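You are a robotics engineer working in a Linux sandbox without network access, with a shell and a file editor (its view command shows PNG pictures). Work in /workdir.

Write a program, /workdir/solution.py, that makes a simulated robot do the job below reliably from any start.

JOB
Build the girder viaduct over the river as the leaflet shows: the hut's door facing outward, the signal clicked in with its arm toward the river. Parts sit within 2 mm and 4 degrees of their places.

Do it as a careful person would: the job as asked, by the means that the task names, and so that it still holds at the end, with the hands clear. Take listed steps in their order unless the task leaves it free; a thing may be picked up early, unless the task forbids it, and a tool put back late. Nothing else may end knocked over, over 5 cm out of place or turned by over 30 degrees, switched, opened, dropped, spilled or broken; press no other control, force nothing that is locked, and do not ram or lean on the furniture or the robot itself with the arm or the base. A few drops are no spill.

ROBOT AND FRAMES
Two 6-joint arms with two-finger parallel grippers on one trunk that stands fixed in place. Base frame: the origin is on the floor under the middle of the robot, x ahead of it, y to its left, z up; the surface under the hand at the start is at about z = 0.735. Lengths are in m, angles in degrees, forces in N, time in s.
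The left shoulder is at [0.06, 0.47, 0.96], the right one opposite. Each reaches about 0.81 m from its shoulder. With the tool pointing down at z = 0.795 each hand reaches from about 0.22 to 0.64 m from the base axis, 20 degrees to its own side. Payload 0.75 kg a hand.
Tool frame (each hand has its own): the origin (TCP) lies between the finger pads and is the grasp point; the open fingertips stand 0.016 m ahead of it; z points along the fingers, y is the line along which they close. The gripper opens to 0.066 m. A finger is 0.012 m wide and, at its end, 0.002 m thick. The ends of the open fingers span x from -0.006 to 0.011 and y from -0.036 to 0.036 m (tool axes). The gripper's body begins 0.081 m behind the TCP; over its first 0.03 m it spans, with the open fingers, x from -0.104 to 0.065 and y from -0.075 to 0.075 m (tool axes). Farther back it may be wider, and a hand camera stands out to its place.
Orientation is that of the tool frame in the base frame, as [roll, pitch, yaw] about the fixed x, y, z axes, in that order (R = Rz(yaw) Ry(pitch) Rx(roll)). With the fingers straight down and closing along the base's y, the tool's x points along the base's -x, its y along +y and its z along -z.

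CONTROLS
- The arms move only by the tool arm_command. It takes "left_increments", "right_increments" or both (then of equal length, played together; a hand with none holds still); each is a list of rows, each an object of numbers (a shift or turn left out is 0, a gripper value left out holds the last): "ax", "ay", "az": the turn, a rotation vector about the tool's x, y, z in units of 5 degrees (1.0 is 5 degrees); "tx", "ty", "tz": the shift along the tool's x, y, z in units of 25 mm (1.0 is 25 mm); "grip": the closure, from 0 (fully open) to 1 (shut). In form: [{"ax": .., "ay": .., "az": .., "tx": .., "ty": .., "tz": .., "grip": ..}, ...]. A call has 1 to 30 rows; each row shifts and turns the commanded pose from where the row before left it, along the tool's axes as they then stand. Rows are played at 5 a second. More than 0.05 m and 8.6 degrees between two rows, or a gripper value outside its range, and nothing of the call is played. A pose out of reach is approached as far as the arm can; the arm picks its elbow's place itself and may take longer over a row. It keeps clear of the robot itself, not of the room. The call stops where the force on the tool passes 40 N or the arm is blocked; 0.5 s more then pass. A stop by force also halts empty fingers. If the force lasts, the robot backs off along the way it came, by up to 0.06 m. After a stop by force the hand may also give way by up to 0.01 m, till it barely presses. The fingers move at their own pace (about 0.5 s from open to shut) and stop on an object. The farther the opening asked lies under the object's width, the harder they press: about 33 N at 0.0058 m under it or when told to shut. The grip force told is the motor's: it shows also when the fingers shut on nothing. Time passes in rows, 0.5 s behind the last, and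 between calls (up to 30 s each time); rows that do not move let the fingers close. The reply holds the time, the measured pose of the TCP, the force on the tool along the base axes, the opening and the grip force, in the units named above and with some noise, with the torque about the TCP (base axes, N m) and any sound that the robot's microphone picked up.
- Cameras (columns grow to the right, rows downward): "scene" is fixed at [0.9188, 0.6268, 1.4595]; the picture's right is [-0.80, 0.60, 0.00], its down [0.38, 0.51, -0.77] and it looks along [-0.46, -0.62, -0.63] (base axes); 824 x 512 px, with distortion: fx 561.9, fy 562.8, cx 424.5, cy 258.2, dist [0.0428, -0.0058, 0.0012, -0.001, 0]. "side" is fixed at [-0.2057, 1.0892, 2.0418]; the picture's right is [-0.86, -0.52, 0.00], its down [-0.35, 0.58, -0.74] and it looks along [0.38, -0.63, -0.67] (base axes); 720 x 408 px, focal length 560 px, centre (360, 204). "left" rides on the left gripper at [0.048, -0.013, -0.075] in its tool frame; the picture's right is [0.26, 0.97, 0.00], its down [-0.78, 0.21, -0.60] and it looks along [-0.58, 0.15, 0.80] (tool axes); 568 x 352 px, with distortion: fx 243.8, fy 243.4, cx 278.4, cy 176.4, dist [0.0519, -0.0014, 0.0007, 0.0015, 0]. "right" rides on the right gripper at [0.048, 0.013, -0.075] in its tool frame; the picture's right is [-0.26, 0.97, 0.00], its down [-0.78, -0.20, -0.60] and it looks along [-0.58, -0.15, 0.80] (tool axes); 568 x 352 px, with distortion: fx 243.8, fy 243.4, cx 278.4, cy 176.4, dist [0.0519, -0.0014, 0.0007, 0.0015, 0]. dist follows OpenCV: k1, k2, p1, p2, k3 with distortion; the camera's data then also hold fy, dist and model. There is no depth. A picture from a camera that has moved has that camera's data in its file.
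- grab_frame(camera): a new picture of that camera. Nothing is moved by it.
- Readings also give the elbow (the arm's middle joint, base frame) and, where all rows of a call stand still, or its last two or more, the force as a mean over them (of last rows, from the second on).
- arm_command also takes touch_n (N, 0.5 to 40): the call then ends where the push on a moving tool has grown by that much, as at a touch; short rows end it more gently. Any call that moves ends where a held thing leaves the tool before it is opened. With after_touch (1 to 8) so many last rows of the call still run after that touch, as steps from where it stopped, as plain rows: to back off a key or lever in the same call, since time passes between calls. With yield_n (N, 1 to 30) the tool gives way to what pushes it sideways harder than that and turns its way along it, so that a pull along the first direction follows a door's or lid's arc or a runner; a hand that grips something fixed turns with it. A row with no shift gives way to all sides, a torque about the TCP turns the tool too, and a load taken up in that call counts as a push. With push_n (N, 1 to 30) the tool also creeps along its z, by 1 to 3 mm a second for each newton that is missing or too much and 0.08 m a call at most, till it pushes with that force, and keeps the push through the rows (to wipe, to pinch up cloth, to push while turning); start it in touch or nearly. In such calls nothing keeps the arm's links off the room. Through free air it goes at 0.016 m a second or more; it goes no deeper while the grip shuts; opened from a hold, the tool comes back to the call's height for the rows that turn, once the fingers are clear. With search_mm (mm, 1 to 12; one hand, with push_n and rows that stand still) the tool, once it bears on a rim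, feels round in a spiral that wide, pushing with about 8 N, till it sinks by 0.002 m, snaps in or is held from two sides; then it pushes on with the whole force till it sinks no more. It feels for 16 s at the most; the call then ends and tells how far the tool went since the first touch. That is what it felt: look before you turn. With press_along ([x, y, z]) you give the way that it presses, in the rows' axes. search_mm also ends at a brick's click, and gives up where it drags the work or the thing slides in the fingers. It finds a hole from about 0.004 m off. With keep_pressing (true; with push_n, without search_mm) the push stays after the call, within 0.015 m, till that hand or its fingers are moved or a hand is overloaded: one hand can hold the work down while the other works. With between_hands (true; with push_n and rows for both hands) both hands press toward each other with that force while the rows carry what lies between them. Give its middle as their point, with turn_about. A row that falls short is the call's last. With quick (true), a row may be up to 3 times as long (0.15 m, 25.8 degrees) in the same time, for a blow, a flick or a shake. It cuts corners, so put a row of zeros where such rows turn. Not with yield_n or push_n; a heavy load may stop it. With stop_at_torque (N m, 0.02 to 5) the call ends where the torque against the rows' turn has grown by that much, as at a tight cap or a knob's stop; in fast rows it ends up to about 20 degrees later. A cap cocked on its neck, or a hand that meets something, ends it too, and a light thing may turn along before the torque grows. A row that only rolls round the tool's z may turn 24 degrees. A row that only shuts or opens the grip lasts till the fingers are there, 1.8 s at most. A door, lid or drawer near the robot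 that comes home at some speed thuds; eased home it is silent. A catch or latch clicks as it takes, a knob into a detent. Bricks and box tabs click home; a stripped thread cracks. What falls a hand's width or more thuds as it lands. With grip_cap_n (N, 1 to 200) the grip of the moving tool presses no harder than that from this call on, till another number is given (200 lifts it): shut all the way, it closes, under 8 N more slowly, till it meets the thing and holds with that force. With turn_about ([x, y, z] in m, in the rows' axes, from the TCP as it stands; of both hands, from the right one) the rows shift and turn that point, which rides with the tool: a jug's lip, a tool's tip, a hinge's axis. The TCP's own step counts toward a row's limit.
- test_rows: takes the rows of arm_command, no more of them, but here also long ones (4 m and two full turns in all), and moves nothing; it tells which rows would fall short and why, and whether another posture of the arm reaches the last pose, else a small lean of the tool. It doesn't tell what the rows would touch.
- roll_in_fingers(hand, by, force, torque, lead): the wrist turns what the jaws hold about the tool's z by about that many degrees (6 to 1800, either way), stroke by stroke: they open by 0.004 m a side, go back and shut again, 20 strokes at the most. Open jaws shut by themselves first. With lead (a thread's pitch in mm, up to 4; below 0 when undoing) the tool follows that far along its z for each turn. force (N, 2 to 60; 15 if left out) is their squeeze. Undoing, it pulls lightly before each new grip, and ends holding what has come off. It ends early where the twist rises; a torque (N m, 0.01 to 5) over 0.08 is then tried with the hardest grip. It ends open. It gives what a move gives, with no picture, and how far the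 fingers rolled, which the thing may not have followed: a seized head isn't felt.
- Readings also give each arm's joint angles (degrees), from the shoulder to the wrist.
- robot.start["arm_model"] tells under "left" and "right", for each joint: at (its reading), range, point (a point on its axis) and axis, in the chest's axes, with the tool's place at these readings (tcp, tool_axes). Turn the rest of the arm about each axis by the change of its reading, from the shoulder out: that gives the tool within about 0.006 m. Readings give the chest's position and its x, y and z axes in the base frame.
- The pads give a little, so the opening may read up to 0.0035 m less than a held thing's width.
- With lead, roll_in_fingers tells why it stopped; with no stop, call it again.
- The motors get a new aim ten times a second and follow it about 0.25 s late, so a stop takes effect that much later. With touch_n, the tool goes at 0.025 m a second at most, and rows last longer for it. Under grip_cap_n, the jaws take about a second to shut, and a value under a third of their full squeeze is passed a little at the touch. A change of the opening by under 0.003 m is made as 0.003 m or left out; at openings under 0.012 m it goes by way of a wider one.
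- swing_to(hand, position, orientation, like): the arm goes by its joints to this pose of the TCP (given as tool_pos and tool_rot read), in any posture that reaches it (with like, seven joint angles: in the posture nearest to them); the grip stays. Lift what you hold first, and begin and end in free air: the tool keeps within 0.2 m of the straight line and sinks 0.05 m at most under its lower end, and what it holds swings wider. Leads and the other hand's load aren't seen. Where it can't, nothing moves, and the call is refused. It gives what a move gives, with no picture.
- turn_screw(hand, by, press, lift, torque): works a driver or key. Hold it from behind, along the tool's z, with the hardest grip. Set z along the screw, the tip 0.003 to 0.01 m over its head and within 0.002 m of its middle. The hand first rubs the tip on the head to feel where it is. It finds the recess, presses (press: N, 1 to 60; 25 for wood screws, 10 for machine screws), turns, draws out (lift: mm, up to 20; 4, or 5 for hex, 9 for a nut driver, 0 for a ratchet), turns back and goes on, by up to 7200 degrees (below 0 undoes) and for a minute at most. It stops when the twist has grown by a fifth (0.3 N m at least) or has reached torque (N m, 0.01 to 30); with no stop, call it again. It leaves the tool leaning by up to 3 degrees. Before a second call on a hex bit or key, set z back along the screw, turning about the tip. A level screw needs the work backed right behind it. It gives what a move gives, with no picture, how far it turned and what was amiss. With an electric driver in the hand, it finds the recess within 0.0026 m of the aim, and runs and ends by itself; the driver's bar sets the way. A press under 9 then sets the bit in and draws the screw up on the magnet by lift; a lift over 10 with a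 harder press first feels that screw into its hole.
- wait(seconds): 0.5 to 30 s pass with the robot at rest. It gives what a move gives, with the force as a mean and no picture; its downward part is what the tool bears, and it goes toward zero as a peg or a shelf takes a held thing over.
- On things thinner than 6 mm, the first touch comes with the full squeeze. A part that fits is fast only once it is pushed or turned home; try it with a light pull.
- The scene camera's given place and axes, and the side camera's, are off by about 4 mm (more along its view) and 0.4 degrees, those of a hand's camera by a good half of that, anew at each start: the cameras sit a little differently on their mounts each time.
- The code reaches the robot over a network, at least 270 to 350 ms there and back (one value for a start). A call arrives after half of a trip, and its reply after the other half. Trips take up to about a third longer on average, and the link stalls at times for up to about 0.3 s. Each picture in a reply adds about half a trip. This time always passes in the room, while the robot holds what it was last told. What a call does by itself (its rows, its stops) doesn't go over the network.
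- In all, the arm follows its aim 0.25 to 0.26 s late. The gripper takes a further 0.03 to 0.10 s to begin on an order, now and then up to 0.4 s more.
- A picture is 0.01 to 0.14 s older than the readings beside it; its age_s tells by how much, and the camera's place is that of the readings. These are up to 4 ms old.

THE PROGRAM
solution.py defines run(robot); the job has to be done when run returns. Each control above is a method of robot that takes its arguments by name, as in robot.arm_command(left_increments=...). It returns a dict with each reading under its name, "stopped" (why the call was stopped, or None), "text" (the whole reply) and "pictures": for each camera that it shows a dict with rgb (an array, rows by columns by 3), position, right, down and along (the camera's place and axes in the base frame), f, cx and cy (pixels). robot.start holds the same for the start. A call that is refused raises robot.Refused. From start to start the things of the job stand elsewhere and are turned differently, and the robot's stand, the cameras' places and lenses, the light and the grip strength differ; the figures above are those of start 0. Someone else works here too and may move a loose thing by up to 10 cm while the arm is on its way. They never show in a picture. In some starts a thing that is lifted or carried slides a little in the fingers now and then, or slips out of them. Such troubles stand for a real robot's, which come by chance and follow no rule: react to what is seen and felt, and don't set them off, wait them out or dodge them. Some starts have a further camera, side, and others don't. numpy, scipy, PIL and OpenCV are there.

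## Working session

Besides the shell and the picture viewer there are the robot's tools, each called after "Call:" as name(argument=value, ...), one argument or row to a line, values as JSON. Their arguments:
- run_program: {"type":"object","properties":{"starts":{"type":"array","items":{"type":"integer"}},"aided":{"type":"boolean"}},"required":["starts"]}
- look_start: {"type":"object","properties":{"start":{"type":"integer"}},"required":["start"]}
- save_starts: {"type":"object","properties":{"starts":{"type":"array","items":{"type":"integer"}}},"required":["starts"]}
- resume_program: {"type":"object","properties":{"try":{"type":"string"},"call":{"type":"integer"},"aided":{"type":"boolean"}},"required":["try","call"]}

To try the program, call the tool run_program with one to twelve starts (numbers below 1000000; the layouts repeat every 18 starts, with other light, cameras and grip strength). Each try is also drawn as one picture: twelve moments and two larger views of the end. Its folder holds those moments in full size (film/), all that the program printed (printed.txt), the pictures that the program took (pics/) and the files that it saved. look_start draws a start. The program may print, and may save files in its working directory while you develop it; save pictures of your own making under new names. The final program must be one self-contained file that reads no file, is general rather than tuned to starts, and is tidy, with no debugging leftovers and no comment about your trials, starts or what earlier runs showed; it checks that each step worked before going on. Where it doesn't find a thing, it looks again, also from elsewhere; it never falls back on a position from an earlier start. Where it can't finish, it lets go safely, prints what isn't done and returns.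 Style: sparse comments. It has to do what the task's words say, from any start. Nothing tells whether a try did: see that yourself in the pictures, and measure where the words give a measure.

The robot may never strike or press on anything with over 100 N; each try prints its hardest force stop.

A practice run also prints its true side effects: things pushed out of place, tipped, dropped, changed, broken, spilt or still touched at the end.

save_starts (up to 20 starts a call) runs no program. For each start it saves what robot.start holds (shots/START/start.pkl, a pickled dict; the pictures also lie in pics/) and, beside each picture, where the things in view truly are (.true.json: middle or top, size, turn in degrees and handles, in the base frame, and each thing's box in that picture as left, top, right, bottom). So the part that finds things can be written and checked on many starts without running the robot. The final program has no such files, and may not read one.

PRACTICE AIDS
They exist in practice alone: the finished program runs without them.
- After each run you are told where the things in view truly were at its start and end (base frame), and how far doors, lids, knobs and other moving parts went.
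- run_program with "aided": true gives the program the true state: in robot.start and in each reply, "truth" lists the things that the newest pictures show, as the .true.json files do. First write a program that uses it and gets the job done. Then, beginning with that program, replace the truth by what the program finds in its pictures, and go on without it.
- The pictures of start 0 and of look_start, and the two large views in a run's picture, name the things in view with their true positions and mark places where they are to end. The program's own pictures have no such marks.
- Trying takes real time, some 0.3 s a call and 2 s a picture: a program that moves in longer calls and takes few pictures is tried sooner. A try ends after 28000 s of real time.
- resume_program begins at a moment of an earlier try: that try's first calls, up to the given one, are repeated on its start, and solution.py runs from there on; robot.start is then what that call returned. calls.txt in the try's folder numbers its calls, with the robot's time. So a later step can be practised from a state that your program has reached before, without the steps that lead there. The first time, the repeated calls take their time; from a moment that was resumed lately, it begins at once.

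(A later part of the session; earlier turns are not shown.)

```bash
cd /workdir; cat src/g_world.py; cat dev/hooks.py; cat dev/sum.sh
```

```text
# ---------------------------------------------------------------- the world, as a Kalman filter

SLACK = np.array([0.03, 0.03, 0.04, 0.06, 0.06, 0.1]) * DEG
SEEN, SURE = 0.42, 0.55  # shares of its edges that a thing must show to be followed, and to be relied on
ENOUGH = 9  # edge points needed to tell either way


class Body(Rigid):
    def __init__(self, kind, local=None, arm=None, model=None):
        super().__init__(local, arm)
        self.kind, self.model = kind, model or MODELS[kind]
        self.step = None  # of the leaflet, once it is built in
        self.last = None  # where it was when it went missing
        self.unwanted = False  # to be laid aside
        self.failures, self.excused, self.misses = [], 0, 0
        self.support = None  # in the last picture, if that could tell


class World:
    """Estimates the arms' errors, the cameras' places and the things' poses together."""

    def __init__(self, start):
        self.rng = np.random.default_rng(0)
        self.P = np.zeros((0, 0))
        self.rigids = []
        self.arms = {hand: Arm(hand, start) for hand in HANDS}
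        self.cameras, self.jaws = {}, {}
        for hand, arm in self.arms.items():
            arm.slot = self.extend(np.diag(np.r_[np.array([1, 1, 1, 3, 3, 4.5]) * DEG, SLACK] ** 2))
            self.add(arm.base, spread((8, 8, 3), (0.4, 0.4, 0.1)))
            self.cameras[hand] = self.add(arm.camera, self.mounting(arm.camera, 2, 0.25))
            self.jaws[hand] = [self.add(Body("finger", T, arm, FINGERS[s]), spread(0.25, 0.5))
                               for s in SIDES for T in [frame(None, (0, s * arm.width / 2, 0))]]
        for name in set(start["pictures"]) - set(HANDS):
            camera = Rigid(given_pose(start["pictures"][name]))
            self.cameras[name] = self.add(camera, self.mounting(camera, 4, 0.45))
        self.river, self.board = (self.add(Body(kind), np.zeros((6, 6))) for kind in ("river scene", "board"))
        self.parts = [self.add(Body(kind), np.zeros((6, 6))) for kind, count in KIT.items() for _ in range(count)]

    @staticmethod
    def mounting(camera, mm, deg):
        turn = twice(camera.local[:3, :3])
        return turn @ spread((mm, mm, 2 * mm), deg) @ turn.T

    def extend(self, cov):
        n = len(self.P)
        self.P = np.pad(self.P, (0, len(cov)))
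        self.P[n:, n:] = cov
        return slice(n, len(self.P))

    def add(self, rigid, cov):
        rigid.slot = self.extend(cov)
        self.rigids.append(rigid)
        return rigid

    def bodies(self):
        return [b for b in [self.river, self.board] + self.parts if b.local is not None]

    def still_life(self, without=()):
        posed = [(b.model, b.pose) for b in self.bodies() if not b.arm and b not in without]
        return posed + ([] if self.board.local is None else [(MODELS["leaflet"], self.board.pose)])

    def moving(self, camera):
        posed = [(b.model, b.pose) for b in self.parts if b.arm]
        return posed + [solid for hand, arm in self.arms.items() for solid in arm.solids(hand == camera)]

    def tool_motion(self, arm):
        A = np.zeros((6, len(self.P)))
        A[:, arm.slot] = np.tile(arm.jacobian(), 2)
        A[:, arm.base.slot] = carry(arm.pose()[:3, 3] - arm.base.local[:3, 3])
        return A

    def motion(self, rigid):
        """The nudge of this pose for each change of the state."""
        A, turn = np.zeros((6, len(self.P))), np.eye(6)
        if rigid.arm:
            tool = rigid.arm.pose()
            A, turn = carry(rigid.pose[:3, 3] - tool[:3, 3]) @ self.tool_motion(rigid.arm), twice(tool[:3, :3])
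        A[:, rigid.slot] = turn
        return A

    def relative(self, rigid, other):
        return self.motion(rigid) - carry(rigid.pose[:3, 3] - other.pose[:3, 3]) @ self.motion(other)

    def doubt(self, body, other=None):
        """How far this body's ends may be from where they are thought to be, against the river or another thing."""
        A = self.relative(body, other or self.river)
        variance = np.diag(A @ self.P @ A.T)
        return np.sqrt(variance[:3].sum() + variance[3:].sum() * min(body.model.radius, 60) ** 2 / 2)

    def shift(self, dx):
        for arm in self.arms.values():
            arm.bias, arm.slack = np.array([arm.bias, arm.slack]) + dx[arm.slot].reshape(2, 6)
        for rigid in self.rigids:
            if rigid.local is not None:
                rigid.local = nudged(rigid.local, dx[rigid.slot])

    def redefine(self, rigid, A, cov):
        """Makes this pose's error A times the state's, plus fresh noise."""
        F = np.eye(len(self.P))
        F[rigid.slot] = A
        self.P = F @ self.P @ F.T
        self.P[rigid.slot, rigid.slot] += cov

    def put(self, body, pose, cov, beside=None):
        body.local, body.arm = pose, None
        A = carry(pose[:3, 3] - beside.pose[:3, 3]) @ self.motion(beside) if beside else 0
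        self.redefine(body, A, cov)

    def loosen(self, body, mm, deg):
        """Allows for a slide and a turn of about this much; a held part turns most easily about the pinch."""
        if body.arm:
            C = carry(body.local[:3, 3] - PINCH)
            self.P[body.slot, body.slot] += C @ spread((mm, mm / 4, mm), (deg / 4, deg, deg / 4)) @ C.T
        else:
            self.P[body.slot, body.slot] += spread((mm, mm, mm / 2), (deg / 2, deg / 2, deg))

    def lose(self, body):
        body.last, body.step, body.misses, body.unwanted = body.pose[:3, 3], None, 0, False
        if body.arm:
            body.arm.held = None
        body.local = body.arm = None

    def attach(self, body, arm, grasp):
        """Notes that the fingers have centred and squared this part."""
        local = inv(arm.pose()) @ body.pose
        if body.arm:
            body.arm.held = None
        pinch = apply(local @ grasp, PINCH[None])[0]
        turn = np.cross(local[:3, :3] @ grasp[:3, 1], (0, 1, 0))
        C = carry(local[:3, 3] - pinch)
        body.local, body.arm = nudged(local, C @ np.r_[0, -pinch[1], 0, turn]), arm
        arm.held, arm.gripped = body, arm.width
        self.redefine(body, 0, C @ spread((1, 0.5, 1), (1.5, 2, 1)) @ C.T)

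    def jolt(self):
        """Allows for the board having been pushed a little, with all that is on it."""
        G = np.zeros((len(self.P), 6))
        for body in self.bodies():
            if not body.arm:
                G[body.slot] = carry(body.pose[:3, 3] - self.river.pose[:3, 3])
        self.P += G @ spread((1.5, 1.5, 0), (0, 0, 0.2)) @ G.T

    def read(self, reply):
        """Takes in the motors' readings; what is loose in a joint changes as that joint moves."""
        for arm in self.arms.values():
            before = arm.joints
            arm.read(reply)
            kept = np.exp(-np.abs(arm.joints - before) / (25 * DEG))
            k = np.arange(arm.slot.start + 6, arm.slot.stop)
            self.P[k] *= kept[:, None]
            self.P[:, k] *= kept
            self.P[k, k] += SLACK ** 2 * (1 - kept ** 2)
            arm.slack = arm.slack * kept

    def sight(self, view, camera, bodies):
        eye = self.cameras[camera]
        view.pose = eye.pose
        stage = Stage(view, self.still_life() + self.moving(camera))
        seen = [(b, Edges(stage, b.model, b.pose)) for b in bodies]
        return [(b, edges, self.relative(b, eye)) for b, edges in seen if len(edges) > 2]

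    def fit(self, sightings, total, widths):
        """The change of state that fits these edges, when the state has already been changed by total."""
        dx, H = np.zeros(len(self.P)), 0
        for width in widths:
            H, g = np.zeros_like(self.P), np.zeros(len(self.P))
            for _, edges, A in sightings:
                weight, target = edges.information(edges.jacobian @ (A @ dx), width)
                own = edges.jacobian.T @ (edges.jacobian * weight[:, None])
                blunt = np.linalg.inv(np.eye(6) + own @ spread(0.04, 0.03))
                H += A.T @ (blunt @ own @ A)
                g += A.T @ (blunt @ (edges.jacobian.T @ (weight * target)))
            dx = np.linalg.solve(np.eye(len(H)) + self.P @ H, self.P @ g - total)
        return dx, H

    def track(self, view, camera, bodies, least=SEEN):
        """Fits these bodies to a picture; tells the share of their edges found, or None if too few are in view."""
        sightings = self.sight(view, camera, bodies)
        if sum(edges.contrast.sum() for _, edges, _ in sightings) < ENOUGH:
            return None
        body, edges, A = max(sightings, key=lambda s: len(s[1]))
        cov = A @ self.P @ A.T + spread(0.01, 0.01)
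        wander = np.sqrt(np.mean(np.concatenate([((e.jacobian @ (B @ self.P @ B.T)) * e.jacobian).sum(1)
                                                 for _, e, B in sightings])))
        starts = [np.zeros(6)]
        if wander > 1.1:
            starts = sweep([s[1] for s in sightings], body.pose[:3, 3], cov, self.rng)[0][:3]
        results = []
        for d in starts:
            total = self.P @ A.T @ np.linalg.solve(cov, d)
            self.shift(total)
            for reach, widths in ((4, (1.8, 1.4, 1.1)), (2.5, (1, 0.8, 0.7)))[int(wander < 0.5):]:
                seen = [(b, e.measure(reach), B) for b, e, B in self.sight(view, camera, bodies)]
                dx, H = self.fit(seen, total, widths)
                self.shift(dx)
                total = total + dx
            shares = np.array([(e.support(e.jacobian @ (B @ dx)), e.contrast.sum()) for _, e, B in seen]).reshape(-1, 2)
            share = shares[:, 0] @ shares[:, 1] / (shares[:, 1].sum() + 1e-9)
            strain = (A @ total) @ np.linalg.solve(cov, A @ total)
            results.append((share - 0.002 * strain, share, total, H, seen, shares))
            self.shift(-total)
        _, share, total, H, seen, shares = max(results, key=lambda r: r[0])
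        for (b, _, _), (own, mass) in zip(seen, shares):
            b.support = own if mass >= ENOUGH else None
        if share >= least:
            self.shift(total)
            self.P = np.linalg.solve(np.eye(len(H)) + self.P @ H, self.P)
            self.P = (self.P + self.P.T) / 2
        view.pose = self.cameras[camera].pose
        return share

    def observe(self, view, camera, focus=None):
        """Takes in a picture: first the things that are well known, then the others one by one."""
        bodies = self.bodies()
        for b in bodies:
            b.support = None
            if b is not self.river:
                self.loosen(b, 0.02, 0.02)
        firm = [b for b in bodies if not b.arm and self.doubt(b) < 1]
        share = self.track(view, camera, firm)
        for b in bodies:
            if b not in firm:
                self.track(view, camera, [b])
        for b in self.parts:
            if b.local is None or b.support is None or camera not in HANDS:
                continue
            if b.support < (0.62 if b is focus else 0.4):
                self.rethink(view, camera, b, b.local, 0.05 if b is focus else 0.15)
            if b is focus and b.arm:
                for turn in np.outer((15, 30, 45, 60, 80), SIDES).ravel():
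                    if b.support < SURE:
                        R = rot(1, turn * DEG)
                        self.rethink(view, camera, b, frame(R, PINCH - R @ PINCH) @ b.local, 0.1)
            b.misses = b.misses + 1 if b.support < 0.33 else 0
        return share

    def rethink(self, view, camera, body, guess, gain):
        """Moves this body to a pose near the guess if that fits the picture better by this much; tells whether it did."""
        before = self.P.copy(), body.local, body.support
        least = max((body.support or 0) + gain, SURE)
        body.local = guess
        self.loosen(body, 5, 12 if body.arm else 6)
        if (self.track(view, camera, [body], least) or 0) >= least:
            LOG("   rethought", body.kind, before[2], body.support, degs(offset(before[1], body.local)))  #dev
            return True
        self.P, body.local, body.support = before
        return False

import pickle, time, traceback, io, copy
np.set_printoptions(suppress=True, precision=1, linewidth=200)
FITS = []; SPENT = {}
TAPE, RECS, T0 = [], [], [time.time(), 0.0]
def degs(d): return " ".join("%.1f" % x for x in np.r_[d[:3], d[3:] / DEG])
def DESC(p):
    out = ['%s w%.0f c%s' % (a.hand[0], p.widths[k], np.round(apply(p.poses[k], PINCH[None])[0]).astype(int).tolist()) for a, k, _ in p.legs]
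    if p.legs:
        a, k, _ = p.legs[-1]; T = p.end @ p.poses[k]
        out.append('lean %.0f tilt %.0f lee %.0f gap %.0f' % (np.linalg.norm(offset(p.end, p.goal)[3:]) / DEG, np.arccos(-T[2, 2]) / DEG, leeway(a.solve(T)) / DEG, p.gap))
    return ' > '.join(out) + ' cost %.1f' % p.cost
def LOG(*a):
    with open("log.txt", "a") as f:
        print("%4d %5.0f %4.0f" % (len(TAPE), T0[1], time.time() - T0[0]), *[round(float(x), 2) if isinstance(x, (float, np.floating)) else x for x in a], file=f)
def REC(*a): RECS.append(copy.deepcopy(a))
class Pk(pickle.Pickler):
    def persistent_id(self, o):
        if isinstance(o, Model):
            for k, m in list(MODELS.items()) + [(("F", s), m) for s, m in FINGERS.items()] + [(("P", s), m) for s, m in PALMS.items()] + [(("U", 0), UPPER_ARM), (("L", 0), FOREARM)]:
                if m is o: return ("model", k)
        if isinstance(o, type) and globals().get(o.__name__) is o and o.__module__ == Model.__module__: return ("class", o.__name__)
        if isinstance(o, Proxy): return ("none", 0)
    def reducer_override(self, o):
        if isinstance(o, View):
            d = dict(o.__dict__, distances=None, maps={}); d["rgb"] = o.rgb.astype(np.float16)
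            return (object.__new__, (View,), d)
        return NotImplemented
def DUMP(name, o):
    with open(name + ".pkl", "wb") as f: Pk(f).dump(o)
    LOG("dumped", name)
class Proxy:
    def __init__(s, robot): s._r = robot; s.start = robot.start; s.Refused = robot.Refused
    def __getattr__(s, name):
        f = getattr(s._r, name)
        def call(**k):
            if time.time() - T0[0] > LIMIT[0]: raise SystemError("dev time limit")
            t = time.time(); r = f(**k); t = time.time() - t; T0[1] = r.get("clock", T0[1])
            with open("tape.bin", "ab") as o: pickle.dump((name, k, r, t), o)
            TAPE.append((name, k, {a: b for a, b in r.items() if a != "pictures"})); SPENT[name] = SPENT.get(name, 0) + t; return r
        return call
class Unpk(pickle.Unpickler):
    def persistent_load(self, p):
        if p[0] == "none": return None
        if p[0] == "class": return globals()[p[1]]
        k = p[1]
        return MODELS[k] if isinstance(k, str) else {"F": FINGERS, "P": PALMS, "U": [UPPER_ARM], "L": [FOREARM]}[k[0]][k[1]]
def LOAD(f, robot):
    rig = Unpk(open("/workdir/runs/" + f + ".pkl", "rb")).load(); rig.robot = robot
    for v in getattr(rig, "lenses", {}).values(): v.rgb = v.rgb.astype(np.float32)
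    if not hasattr(rig, "lenses"):
        st = pickle.load(open("/workdir/shots/%d/start.pkl" % (int(f.split("/")[0].split("start")[1]) % 18), "rb"))
        rig.lenses = {h: View(st["pictures"][h]) for h in HANDS}; rig.spotter, rig.snapped, rig.clock, rig.fixtures = None, False, 0, rig.clutter
        for a in rig.arms.values(): a.dip = 0
        for b in rig.world.parts: b.unwanted, b.excused = False, 0
    return rig
def wrapped(inner):
    def run(robot):
        T0[0] = time.time(); TAPE.clear(); RECS.clear()
        try: inner(Proxy(robot))
        except Exception:
            LOG(traceback.format_exc()); print(traceback.format_exc()[-1500:])
        finally:
            LOG("end, MB", __import__("resource").getrusage(0).ru_maxrss // 1024, "cpu", time.process_time(), {k: int(v) for k, v in SPENT.items()}); pickle.dump((robot.start, TAPE), open("tape.pkl", "wb")); pickle.dump(RECS, open("recs.pkl", "wb"))
    return run
def SHOW(w, v):
    im = (255 * (cv2.resize(v.rgb, None, fx=2, fy=2, interpolation=cv2.INTER_CUBIC).clip(0, 255) / 255) ** .75).astype(np.uint8)
    for _, e, _ in w.sight(v, v.camera, w.bodies()):
        for q, c in zip(e.pixel, e.measure(2.5).match(np.zeros(len(e)), .8)[0]):
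            cv2.circle(im, tuple(((q + .5) * 8 - 2).astype(int)), 4, (255, 0, 255) if c > .4 else (0, 255, 255), -1, cv2.LINE_AA, 2)
    cv2.imwrite("o%04d.jpg" % len(TAPE), im[..., ::-1], [1, 88])
def TRUE(w, body):
    T = [t for t in TAPE[-1][2].get("truth", []) if t["name"].split()[-1] == body.kind.split()[-1]]
    c = apply(body.pose, body.model.middle[None])[0]
    if T:
        t = min(T, key=lambda t: np.linalg.norm(np.array(t["centre"]) * 1000 - c))
        LOG("   true", t["centre"], t["yaw"], t["tilt"], "est", c, np.arctan2(body.pose[1, 0], body.pose[0, 0]) / DEG, np.arccos(min(1, body.pose[2, 2])) / DEG)

import fcntl, ctypes, gc
def gated(inner):
    def search(self, centre=None, *a):
        f = None
        while f is None and centre is None:
            for k in range(3):
                g = open("/tmp/gate%d" % k, "w")
                try: fcntl.flock(g, fcntl.LOCK_EX | fcntl.LOCK_NB); f = g; break
                except OSError: g.close()
            else: __import__("select").select([], [], [], 2)
        try: return inner(self, centre, *a)
        finally:
            FITS[:] = []; gc.collect(); ctypes.CDLL("libc.so.6").malloc_trim(0)
            if f: f.close()
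    return search
Builder.search = gated(Builder.search)
LIMIT = [3600]
#!/bin/bash
# compact summary of runs: dev/sum.sh 022
for d in /workdir/runs/$1*; do python - $d <<'P'
import sys,re
d=sys.argv[1]; out=[]
for l in open(d+'/log.txt'):
    p=l.split(None,3)
    if len(p)<4: continue
    t=p[3].strip()
    if t.startswith('IN '): out.append(''.join(x[0] for x in t.split()[1:-2])+t.split()[-1])
    elif t.startswith(('TROUBLE','HEARD','suspect','INSPECT','end, MB')) or 'Error' in l: out.append('[%s %s]'%(p[0],t.replace('TROUBLE the ','!')[:70]) if not t.startswith('end') else '[%s calls, %s s, real %s, %s]'%(p[0],p[1],p[2],t[5:20]))
    elif t.startswith('search') and 'missing []' not in t: out.append('[%s miss %s]'%(p[0],t.split('missing')[1][:60]))
print(d.split('/')[-1],' '.join(out)[:int(__import__('os').environ.get('W',900))])
P
done
```

```bash
cd /workdir; cat src/l_skills.py; cat src/m_main.py
```

```text
# ---------------------------------------------------------------- handling a part

SPARE = np.array([0.3, 1.0, 0.5, 0.4, 0.4, 0.5]) * DEG  # more than the play of each joint
AROUND = rot(2, np.arange(12) * 30 * DEG)[:, :, 0]
PECKS = 22
SWERVE = 0.55  # the hand swings outward by this much over the last millimetres down
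WALLS = {"short girder": 26, "short deck": 12}  # height of the abutment's wall, past which these have to sink


def sole(kind):
    points = PART_STUDS[kind]
    return points[points[:, 2] < 0.1]


class Fitter(Rig):
    """Takes, passes and sets parts."""

    def glide(self, arm, goal, step=6):
        start = arm.pose()
        d = offset(start, goal)
        count = int(np.linalg.norm(d * (1, 1, 1, 150, 150, 150)) / step) + 2
        self.follow(arm, arm.solve(np.array([nudged(start, d * t) for t in eased(count)])))

    def line_up(self, arm, goal, back, sides):
        """Stops behind the goal and a little aside, so that no joint has to turn back on the way in; gives that side."""
        q = arm.solve(goal)
        starts = arm.solve(np.array([shifted(goal, back + side) for side in sides]))
        runs, straight = q - starts, q - arm.solve(shifted(goal, back))
        merit = np.where(np.abs(straight) > 0.4 * DEG, runs * np.sign(straight), np.abs(runs))
        k = np.argmax((merit / (0.15, 0.4, 0.6, 1, 0.6, 1))[:, [0, 1, 2, 4]].min(1))
        start, top = starts[k], starts[k] - np.sign(runs[k]) * SPARE
        rise = max(0, (arm.pose(start) - arm.pose())[:3, 3] @ unit(back))
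        clear = arm.solve(shifted(arm.pose(), rise * unit(back)))
        legs = [np.linspace(a, b, 2 + int(np.abs(b - a).max() / (2.5 * DEG)) + 1)[1:] for a, b in ((arm.joints, clear), (clear, top))]
        aims = self.aims_for(arm, np.concatenate(legs[int(rise == 0):] + [np.linspace(top, start, 5)]))
        a, b = forward(aims[-2:])  # the controller saves up small turns: leave it half way between its limits
        centred = inverse(nudged(b, np.r_[0, 0, 0, 0.27 * DEG * unit(offset(a, b)[3:])]))
        self.command(arm, np.insert(aims, -1, centred, 0))
        return sides[k]

    def inch(self, arm, target, point):
        """Brings a point that rides with the tool to the target, by a plain shift that does not turn the waist back."""
        move = target - apply(arm.pose(arm.arrival), point[None])[0]
        A = forward(arm.aim)
        waist = inverse(shifted(A, move))[0] - arm.aim[0]
        if waist * arm.drag[0] < 0:
            move -= waist * np.cross(UP, A[:3, 3] - REACH * A[:3, 2])
        shares = np.linspace(0, 1, 2 + int(np.linalg.norm(move) / 3.5))[1:]
        self.command(arm, np.array([inverse(shifted(A, move * t)) for t in shares]))

    def set_grip(self, arm, width):
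        self.command(arm, np.array([arm.aim]), width)

    def check(self, arm, body, mm, deg):
        """Looks at a part that may have moved about this much, also from a spotting hand; tells whether it was seen well."""
        self.world.loosen(body, mm, deg)
        best = 0
        for hand in [arm.hand] + ([self.spotter.hand] if self.spotter else []):
            view = self.look(hand, body)
            if body.kind == "hut" and not body.arm and body.support:
                self.world.rethink(view, hand, body, body.local @ frame(rot(2, np.pi)), 0.03)
            best = max(best, body.support or 0)
        return best >= SURE

    def post(self, arm):
        """Has the other hand watch what this one holds."""
        if not self.spotter:
            self.spotter = self.go_and_see([self.other(arm)], arm.held)
        return self.spotter

    def watch(self, arm, mm, deg):
        """Makes sure how the held part lies in the fingers."""
        body = arm.held
        if not (self.check(arm, body, mm, deg) or self.post(arm) and self.check(arm, body, 2, 5)):
            body.unwanted = True
            raise Trouble("it is not clear how the %s lies in the hand" % body.kind)

    def examine(self, body):
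        """Looks at a part from close by; counts it as missing unless it shows well."""
        seen = 0
        for n in range(3):
            arm = self.go_and_see([arm for arm in self.arms.values() if not arm.held], body) if seen < 2 else None
            if arm:
                seen += self.check(arm, body, *((0.3, 0.5) if seen else (1.5, 2)))
        body.misses = 0
        if not seen:
            self.world.lose(body)

    def open(self, arm, gap):
        self.set_grip(arm, min(arm.width + 2 * gap + 1, OPEN))
        arm.free = False

    def withdraw(self, arm):
        self.glide(arm, backed(arm.pose(), RUN_UP), 5)

    def take(self, arm, body, grasp, width, gap):
        """Shuts the fingers on a part, from this pose of the tool on it."""
        planned = body.pose @ grasp
        self.travel(arm, arm.solve(backed(planned, RUN_UP)), grip=min(width + 2 * gap, OPEN))
        if not self.check(arm, body, 1, 1.5):
            if not body.arm:
                self.world.lose(body)
            raise Trouble("the %s is not where it was" % body.kind)
        goal = body.pose @ grasp
        if np.linalg.norm(offset(planned, goal) * (1, 1, 1, 60, 60, 60)) > 14:
            raise Trouble("the %s has moved" % body.kind)
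        try:
            side = self.line_up(arm, goal, -22 * goal[:3, 2], 2.2 * AROUND @ goal[:3, :3].T)
            for back, keep in ((13, 0.5), (5, 0.15), (0, 0)):
                self.inch(arm, backed(goal, back)[:3, 3] + keep * side, np.zeros(3))
            miss = (inv(goal) @ arm.pose())[:3, 3]  #dev
            self.set_grip(arm, 0)
            LOG("shut", arm.width, width, miss)  #dev
            if not -3.5 < arm.width - width < 1.5 + 0.1 * width or arm.width < 1.5:
                self.set_grip(arm, min(width + 2 * gap, OPEN))
                raise Trouble("the fingers did not shut on the " + body.kind)
        except Trouble:
            self.withdraw(arm)
            if body.local is not None:
                self.world.loosen(body, 3, 5)
            raise

    def pick(self, plan):
        (arm, k, _), body = plan.legs[0], plan.body
        grasp = inv(body.pose) @ plan.picks[arm].tools[k]
        self.park(self.other(arm))
        body.failures.append((arm, "take", plan.poses[k]))
        self.take(arm, body, grasp, plan.widths[k], plan.picks[arm].gaps[k])
        body.failures.pop()
        self.world.attach(body, arm, plan.poses[k])
        self.glide(arm, shifted(arm.pose(), 28 * UP), 5)
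        self.watch(arm, 0.5, 2)

    def hand_over(self, plan):
        (taker, k, air), body = plan.legs[1], plan.body
        giver = body.arm
        self.park(taker)
        body.failures.append((taker, "pass", plan.poses[k]))
        self.travel(giver, giver.solve(air @ inv(body.local)))
        self.check(giver, body, 1, 3)
        self.take(taker, body, plan.poses[k], plan.widths[k], GAPS[0])
        body.failures.pop()
        self.world.attach(body, taker, plan.poses[k])
        self.open(giver, GAPS[0])
        self.withdraw(giver)
        self.park(giver)
        self.watch(taker, 0.5, 2)

    def bearers(self, step):
        return [b for b in self.world.parts if b.step in BEARERS.get(step, ())]

    def fault(self, body, step):
        return misfit(step, inv(self.world.river.pose) @ body.pose)[0]

    def bedding(self, step):
        """How far the parts on which this one will rest stand off their own places."""
        kind, place = LEAFLET[step]
        feet, shifts = apply(place, sole(kind)) - UP, [np.zeros(3)]
        for body in self.bearers(step):
            actual = inv(self.world.river.pose) @ body.pose
            fault, nominal = misfit(body.step, actual)
            if fault > 2 or body.misses > 2:
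                raise Trouble("the %s under the %s has been disturbed" % (body.kind, kind))
            under = feet[depth_in(body.model.solids, apply(inv(nominal), feet)) > -2]
            shifts += 2 * [(apply(actual @ inv(nominal), under) - under).mean(0)]
        return np.mean(shifts, 0) * (1, 1, 0)

    def peck(self, arm, body, place, fresh):
        """Lowers the held part once onto its place, given in the river's frame; tells whether it has gone in."""
        river, feet = self.world.river, sole(body.kind)
        wall = WALLS.get(body.kind, POCKET_DEPTH)
        sides = 2.6 * AROUND if wall == POCKET_DEPTH else np.array([(-1.4 * np.sign(place[0, 3]), 5 * s, 0) for s in SIDES])
        inward = unit((arm.base.local[:3, 3] - body.pose[:3, 3]) * (1, 1, 0))

        def miss():
            return offset(river.pose @ place, body.pose)

        def lower(height, aside=0):
            target = (river.pose @ place)[:3, 3] + height * UP + SWERVE * inward + aside
            self.inch(arm, target, body.local[:3, 3])
            LOG("      ", height, degs(miss()))  #dev

        for _ in range(3):
            goal = shifted(river.pose @ place, POCKET_DEPTH * UP) @ inv(body.local)
            if np.linalg.norm(offset(goal, arm.pose())[3:]) > 12 * DEG or leeway(arm.solve(goal)) < -DEG:
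                raise Trouble("the %s has turned in the fingers" % body.kind)
            side = self.line_up(arm, goal, (wall + 7) * UP, sides @ river.pose[:3, :3].T)
            if not fresh:
                self.watch(arm, 0.5, 2.5)
                fresh = True
            LOG("   top", degs(miss()))  #dev
            ends = np.cross(miss()[3:], feet @ body.pose[:3, :3].T)
            if np.abs(ends[:, :2]).max() < 0.3 and np.abs(miss()[3:5]).max() < 0.9 * DEG:
                break
        for height in sorted({wall + 8.5, wall + 5.5, wall + 2.5, min(wall + 2.5, 20.5), 11.5, 8.5}, reverse=True):
            lower(height, side * ((height - 7) / (wall + 6)) ** 1.5)
            if wall - 6 < height < wall:
                self.watch(arm, 0.3, 2)
            if miss()[2] > height + 3 or np.abs(miss()[3:]).max() > 2 * DEG:
                arm.free = False
                return False
        arm.free = False
        for height in (2.5, 1, 0):
            lower(height)
            if self.snapped and body.kind == "signal":
                return True
            if miss()[2] > 5:
                break
            self.watch(arm, 0.7, 2.5)
            proud = (apply(inv(river.pose) @ body.pose, feet) - apply(place, feet))[:, 2].max()
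            LOG("   proud", proud, degs(miss()))  #dev
            if proud < 3.2:
                return body.kind != "signal" or self.click(arm)
            if proud > 5:
                break
        return False

    def click(self, arm):
        """Presses straight down, harder and harder, until the click is heard."""
        rest = arm.joints
        lean = arm.jacobian()[2] / -STIFFNESS
        for force in range(8, 35, 4):
            if not self.snapped:
                self.command(arm, np.linspace(arm.aim, rest + force * lean, 4)[1:])
                LOG("   press", force, (arm.joints - rest) / DEG, force * lean / DEG, degs(offset(arm.pose(rest), arm.pose())), arm.force)  #dev
                if np.linalg.norm((arm.pose() - arm.pose(rest))[:2, 3]) > 5:
                    break
        self.command(arm, np.linspace(arm.aim, rest, 5)[1:])
        self.world.jolt()
        return self.snapped

    def seat(self, plan, step):
        world, body, arm = self.world, plan.body, plan.body.arm
        place = inv(world.river.pose) @ plan.end
        wall = WALLS.get(body.kind, POCKET_DEPTH)
        body.failures.append((arm, "set", inv(body.local)))
        self.park(self.other(arm))
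        self.travel(arm, arm.solve(shifted(plan.end, (wall + 20) * UP) @ inv(body.local)))
        arm.dip = 25
        self.snapped &= body.kind != "signal"
        try:
            self.watch(arm, 1, 3)
            for n in range(PECKS):
                if n == 3:
                    self.glide(arm, shifted(arm.pose(), (wall + 13) * UP), 5)
                    arm.dip = wall + 20
                    self.post(arm)
                for bearer in self.bearers(step):
                    world.loosen(bearer, 0.1, 0.15)
                vary = 0.25 * np.sqrt(max(n - 4, 0)) * rot(2, 2.4 * n)[:, 0]
                if self.peck(arm, body, shifted(place, self.bedding(step) + vary), n == 0):
                    break
            else:
                raise Trouble("the %s does not go in" % body.kind)
        except Trouble:
            self.back_off(arm, wall + 20)
            raise
        finally:
            arm.dip = 0
        LOG("IN", body.kind, "after", n + 1)  #dev
        body.failures.pop()
        self.let_go(arm, plan.gap, world.river.pose @ misfit(step, inv(world.river.pose) @ body.pose)[1])
        if body.local is not None and self.fault(body, step) > 0.7:
            self.examine(body)
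        if body.local is None or self.fault(body, step) > 1:
            raise Trouble("the %s does not sit right" % body.kind)
        LOG("   misfit", degs(offset(misfit(step, inv(world.river.pose) @ body.pose)[1], inv(world.river.pose) @ body.pose)))  #dev
        body.step = step

    def lay_down(self, plan):
        body, arm = plan.body, plan.body.arm
        self.park(self.other(arm))
        self.travel(arm, arm.solve(shifted(plan.end, 25 * UP) @ inv(body.local)))
        spare = 1.5 if self.check(arm, body, 1, 3) else 6
        self.glide(arm, shifted(plan.end, 10 * UP) @ inv(body.local), 4)
        self.inch(arm, plan.end[:3, 3] + spare * UP, body.local[:3, 3])
        self.let_go(arm, plan.gap, plan.goal)

    def let_go(self, arm, gap, rest):
        """Leaves the held part, which should come to rest in this pose, and looks whether it has."""
        body, arm.held = arm.held, None
        body.unwanted = False
        self.world.put(body, rest, spread(0.3, 0.5), self.world.river)
        self.open(arm, gap)
        self.park(self.other(arm))
        self.withdraw(arm)
        if not self.check(arm, body, 1, 1.5):
            self.examine(body)


def misfit(step, pose):
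    """How far a pose in the river's frame is off this step's place, 1 being as much as is safe, and the nearest right pose."""
    kind, place = LEAFLET[step]
    places = place @ TWINS[kind]
    errors = [max(np.linalg.norm(d[:3]) / 1.8, np.linalg.norm(d[3:]) / (3.5 * DEG)) for d in (offset(T, pose) for T in places)]
    return min(errors), places[np.argmin(errors)]


# ---------------------------------------------------------------- the job

PATIENCE = 7000  # seconds


class Builder(Fitter):
    """Finds the kit and builds it up, step by step."""

    def overhead(self):
        """The free space if anything might stand anywhere."""
        terrain = self.terrain()
        terrain.layers = np.maximum(terrain.layers, MAT + 125)
        return terrain

    def rise(self, arm, terrain):
        """Takes a hand up by the shortest way into the free space of this terrain."""
        shape, T = probe(arm.hand, arm.width), arm.pose()
        inward = unit((arm.base.local[:3, 3] - T[:3, 3]) * (1, 1, 0))
        moves = sorted((h * UP + d * inward for h in range(0, 300, 30) for d in (0, 50, 110)), key=np.linalg.norm)
        postures = np.clip(arm.solve(np.array([shifted(T, move) for move in moves])), LOWEST, HIGHEST)
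        postures = postures[~self.blocked(arm, postures, terrain, shape, 1)]
        if not len(postures) or np.abs(postures[0] - arm.joints).max() > DEG:
            self.travel(arm, postures[0] if len(postures) else PARKED)

    def survey(self, points, count):
        """Pictures from above that show these points from several sides."""
        rng, terrain = self.world.rng, self.overhead()
        options = []
        for arm in self.arms.values():
            self.rise(arm, terrain)
            spots = points[rng.permutation(len(points))[:min(24, 2 * count)]]
            q = np.concatenate([self.viewpoints(arm, spot, rng.uniform(250, 285) / np.sin(dip * DEG), [dip], terrain)
                                for spot in spots for dip in (55, 75)])
            q = q[rng.permutation(len(q))[:700]]
            sharp, lines = self.sightlines(arm, q, points)
            options += [(arm, *option) for option in zip(q, np.minimum(sharp / 0.75, 1) ** 2, lines)]
        if not options:
            return []
        sharp, lines = (np.array([option[k] for option in options], np.float32) for k in (2, 3))
        need, chosen = np.ones_like(sharp), []
        for _ in range(count):
            k = np.argmax((sharp * need).sum(1))
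            chosen.append(options[k][:2])
            alike = np.exp(((lines * lines[k]).sum(2) - 1) / 0.15)
            need *= 1 - sharp[k] * (0.55 + 0.42 * alike)
        views = []
        for arm in self.arms.values():
            todo = [q for owner, q in chosen if owner is arm]
            if todo:
                self.park(self.other(arm))
            while todo:
                k = np.argmin([np.abs(q - arm.joints).sum() for q in todo])
                self.travel(arm, todo.pop(k), terrain, grip=14)
                views.append(self.look(arm.hand))
        return views

    def missing(self):
        return [b for b in self.world.parts if b.local is None]

    def loose(self):
        return [b for b in self.world.parts if b.local is not None and b.step is None]

    def held(self):
        return next((b for b in self.world.parts if b.arm), None)

    def open_steps(self):
        return sorted(set(range(len(LEAFLET))) - {b.step for b in self.world.parts})

    def search(self, centre=None, radius=130):
        """Looks for the missing parts around a place, or all over the table."""
        world = self.world
        local = grid(np.arange(-490, 491, 28), np.arange(-230, 181, 28), 0).reshape(-1, 3)
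        points = apply(world.river.pose, local[(local[:, 1] < 116) | (np.abs(local[:, 0]) > 210)])
        if centre is not None:
            distance = np.linalg.norm((points - centre)[:, :2], axis=1)
            points = points[distance < distance.min() + radius]
        views = self.survey(points, 14 if centre is None else 4)
        if centre is None:
            for arm in self.arms.values():
                self.park(arm)
        views.append(self.look("scene"))
        low, high = points.min(0)[:2] - 20, points.max(0)[:2] + 20
        for sure, again in ((0.7, False), (0.62, False), (0.56, True)):
            if again and doubtful:
                views += self.survey(np.array([fit.pose[:3, 3] for fit in doubtful]), 1 + 2 * min(len(doubtful), 3))
            elif again:
                break
            for view in views:
                self.restate(view)
            doubtful = find_parts(world, views, self.terrain(), low, high, sure)
            LOG("search", centre, sure, "missing", [b.kind for b in self.missing()], [(f.kind, round(float(f.support), 2)) for f in doubtful])  #dev
            if not self.missing():
                break
        if centre is None:
            self.clutter = np.maximum(self.fixtures, strange_things(world, views))
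            cv2.imwrite("clutter.png", np.uint8(np.clip((self.terrain().bare - 725) * 2.5, 0, 255))[::-1, ::-1])  #dev

    def get_bearings(self):
        world = self.world
        views = {camera: View(picture) for camera, picture in self.robot.start["pictures"].items()}
        for hand in HANDS:
            world.track(views[hand], hand, world.jaws[hand])
        for turn in (0, 30, 55, None):
            if lock_on_river(world, views):
                break
            if turn is None:
                raise Trouble("the river scene is nowhere to be seen")
            for side, arm in zip(SIDES, self.arms.values()):
                self.rise(arm, self.overhead())
                self.travel(arm, PARKED + np.array([side * turn, 0, -20, 0, 15, 0]) * DEG, self.overhead())
            views = {camera: self.picture(camera) for camera in views}
        for camera, view in views.items():
            world.observe(view, camera)
        self.search()

    def take_stock(self):
        """Follows up on parts that seem to have moved, and brings the list of what is built up to date."""
        world = self.world
        for body in world.parts:
            if body.local is not None and (body.misses > 1 or body.step is not None and self.fault(body, body.step) > 1.1):
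                LOG("suspect", body.kind, body.step, body.misses)  #dev
                self.examine(body)
                if body.step is not None and self.fault(body, body.step) > 1.1:
                    body.step = None
        for body in self.missing():
            if body.local is None and body.last is not None:
                centre, body.last = body.last, None
                self.search(centre)
        for step, (kind, _) in enumerate(LEAFLET):
            borne = len(self.bearers(step)) == len(BEARERS.get(step, ()))
            for body in world.parts:
                if body.step == step and not borne:
                    body.step = None
            for body in self.loose():
                fast = kind != "signal" or self.snapped
                if body.kind == kind and borne and fast and step in self.open_steps() and self.fault(body, step) < 1:
                    body.step = step

    def covering(self, kind, pose, margin, others):
        """The highest of these parts that stands on or over a part in this pose, or within the margin of it."""
        points = apply(pose, PART_STUDS[kind])
        for other in sorted(others, key=lambda b: -b.pose[2, 3]):
            d = apply(other.pose, PART_STUDS[other.kind])[:, None] - points
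            if ((np.linalg.norm(d[..., :2], axis=2) < margin) & (d[..., 2] > 0)).any():
                return other
        return None

    def clearings(self, body):
        """Some poses in which this part could be left on the mat, away from the others."""
        world, terrain = self.world, self.terrain([body])
        spots = apply(world.river.pose, grid(np.arange(-340, 341, 20), np.arange(-180, 81, 20), 0).reshape(-1, 3))
        rests = [rest for rest, tipping in RESTS[body.kind] if tipping > 12 * DEG]
        poses = frame(rot(2, world.rng.uniform(0, 2 * np.pi, 2000)), spots[world.rng.integers(len(spots), size=2000)])
        poses = poses @ np.array(rests)[world.rng.integers(len(rests), size=2000) * (world.rng.random(2000) < 0.5)]
        points = apply(poses, PART_STUDS[body.kind])
        margin = (terrain.layers[(slice(None), *terrain.cells(points))].max(2) < MAT + 2).sum(0)
        margin[np.abs(terrain.bare[terrain.cells(points)] - MAT).max(1) > 2] = 0
        order = np.argsort(np.linalg.norm(poses[:, :3, 3] - body.pose[:3, 3], axis=1) - 200 * np.minimum(margin, 5))
        return poses[order[margin[order] > 2][:150:5]]

    def carry_on(self, plan, finish):
        """Does the next leg of a plan."""
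        LOG("PLAN", self.open_steps()[:1], plan.body.kind, "aside" * plan.body.unwanted, DESC(plan))  #dev
        if not plan.legs:
            raise Trouble("there is no way to move the " + plan.body.kind)
        if not plan.body.arm:
            self.pick(plan)
        elif len(plan.legs) > 1:
            self.hand_over(plan)
        else:
            finish(plan)

    def clear_away(self, body):
        body.unwanted = True
        self.carry_on(Plan(self, body, self.clearings(body), self.terrain([body]), 1), self.lay_down)

    def advance(self, step):
        """Does the next thing that this step of the leaflet needs."""
        kind, place = LEAFLET[step]
        goals, held = self.world.river.pose @ place @ TWINS[kind], self.held()
        if held and (held.unwanted or held.kind != kind or len(held.failures) > 2 + held.excused):
            held.excused = len(held.failures)
            return self.clear_away(held)
        bodies = [held] if held else [b for b in self.loose() if b.kind == kind]
        if not bodies:
            self.search()
            raise Trouble("no %s was in sight" % kind)
        squatter = self.covering(kind, goals[0], 11, [b for b in self.loose() if not b.arm])
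        if squatter and (held or squatter.kind != kind):
            return self.clear_away(held or self.uppermost(squatter))
        bodies.sort(key=lambda b: -(inv(self.world.river.pose) @ b.pose)[0, 3] * np.sign(place[0, 3]))
        plans = []
        for body in [squatter] if squatter else bodies:
            if all(plan.cost > PASS for plan in plans):
                plans.append(Plan(self, body, goals, self.terrain([body])))
        plan = min(plans, key=lambda p: p.cost)
        if not held and self.uppermost(plan.body) is not plan.body:
            return self.clear_away(self.uppermost(plan.body))
        if not plan.legs:
            return self.clear_away(held or self.hindrance(plan.body, goals))
        plan.body.unwanted = False
        self.carry_on(plan, lambda last: self.seat(last, step))
        DUMP("s%d" % (step + 1), self) if plan.body.step == step else None  #dev

    def uppermost(self, body):
        """This part, or the topmost of the loose ones that lie on it."""
        higher = [b for b in self.loose() if apply(b.pose, FILLING[b.kind])[:, 2].mean() > apply(body.pose, FILLING[body.kind])[:, 2].mean() + 2]
        top = self.covering(body.kind, body.pose, 3, higher)
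        return self.uppermost(top) if top else body

    def hindrance(self, body, goals):
        """A neighbour without which this part could be brought to its goal, else the part itself."""
        others = [b for b in self.loose() if b is not body]
        others.sort(key=lambda b: min(np.linalg.norm((b.pose - T)[:2, 3]) for T in (body.pose, goals[0])))
        return next((b for b in others[:3] if Plan(self, body, goals, self.terrain([body, b]), 2).legs), body)

    def inspect(self):
        """Looks the finished work over."""
        world = self.world
        for body in world.parts:
            world.loosen(body, 0.6, 0.8)
        self.survey(np.array([body.pose[:3, 3] for body in world.parts]), 4)
        LOG("INSPECT", [round(float(self.fault(b, b.step)), 1) for b in world.parts])  #dev
        self.take_stock()

    def build(self):
        setbacks = np.zeros(len(LEAFLET) + 1)
        while setbacks.max() < 12 and self.clock < PATIENCE:
            try:
                if not self.held():
                    self.take_stock()
                if not self.open_steps():
                    self.inspect()
                if not self.open_steps():
                    return
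                setbacks[self.open_steps()[0]] += 0.2
                self.advance(self.open_steps()[0])
            except Trouble as trouble:
                print("Trying again:", trouble)
                LOG("TROUBLE", trouble)  #dev
                setbacks[(self.open_steps() + [-1])[0]] += 1

    def knock_off(self):
        """Puts down what is still held and takes the hands away."""
        for _ in range(6):
            try:
                while self.held():
                    self.clear_away(self.held())
                for arm in self.arms.values():
                    self.park(arm)
                return
            except Trouble as trouble:
                print("While clearing up:", trouble)


def run(robot):
    builder = Builder(robot)
    try:
        builder.get_bearings()
        DUMP("s0", builder)  #dev
        builder.build()
    except Trouble as trouble:
        print("Stopped:", trouble)
    builder.knock_off()
    left = [LEAFLET[step][0] for step in builder.open_steps()]
    print("Not built in: " + ", ".join(left) if left else "The viaduct is built.")
```

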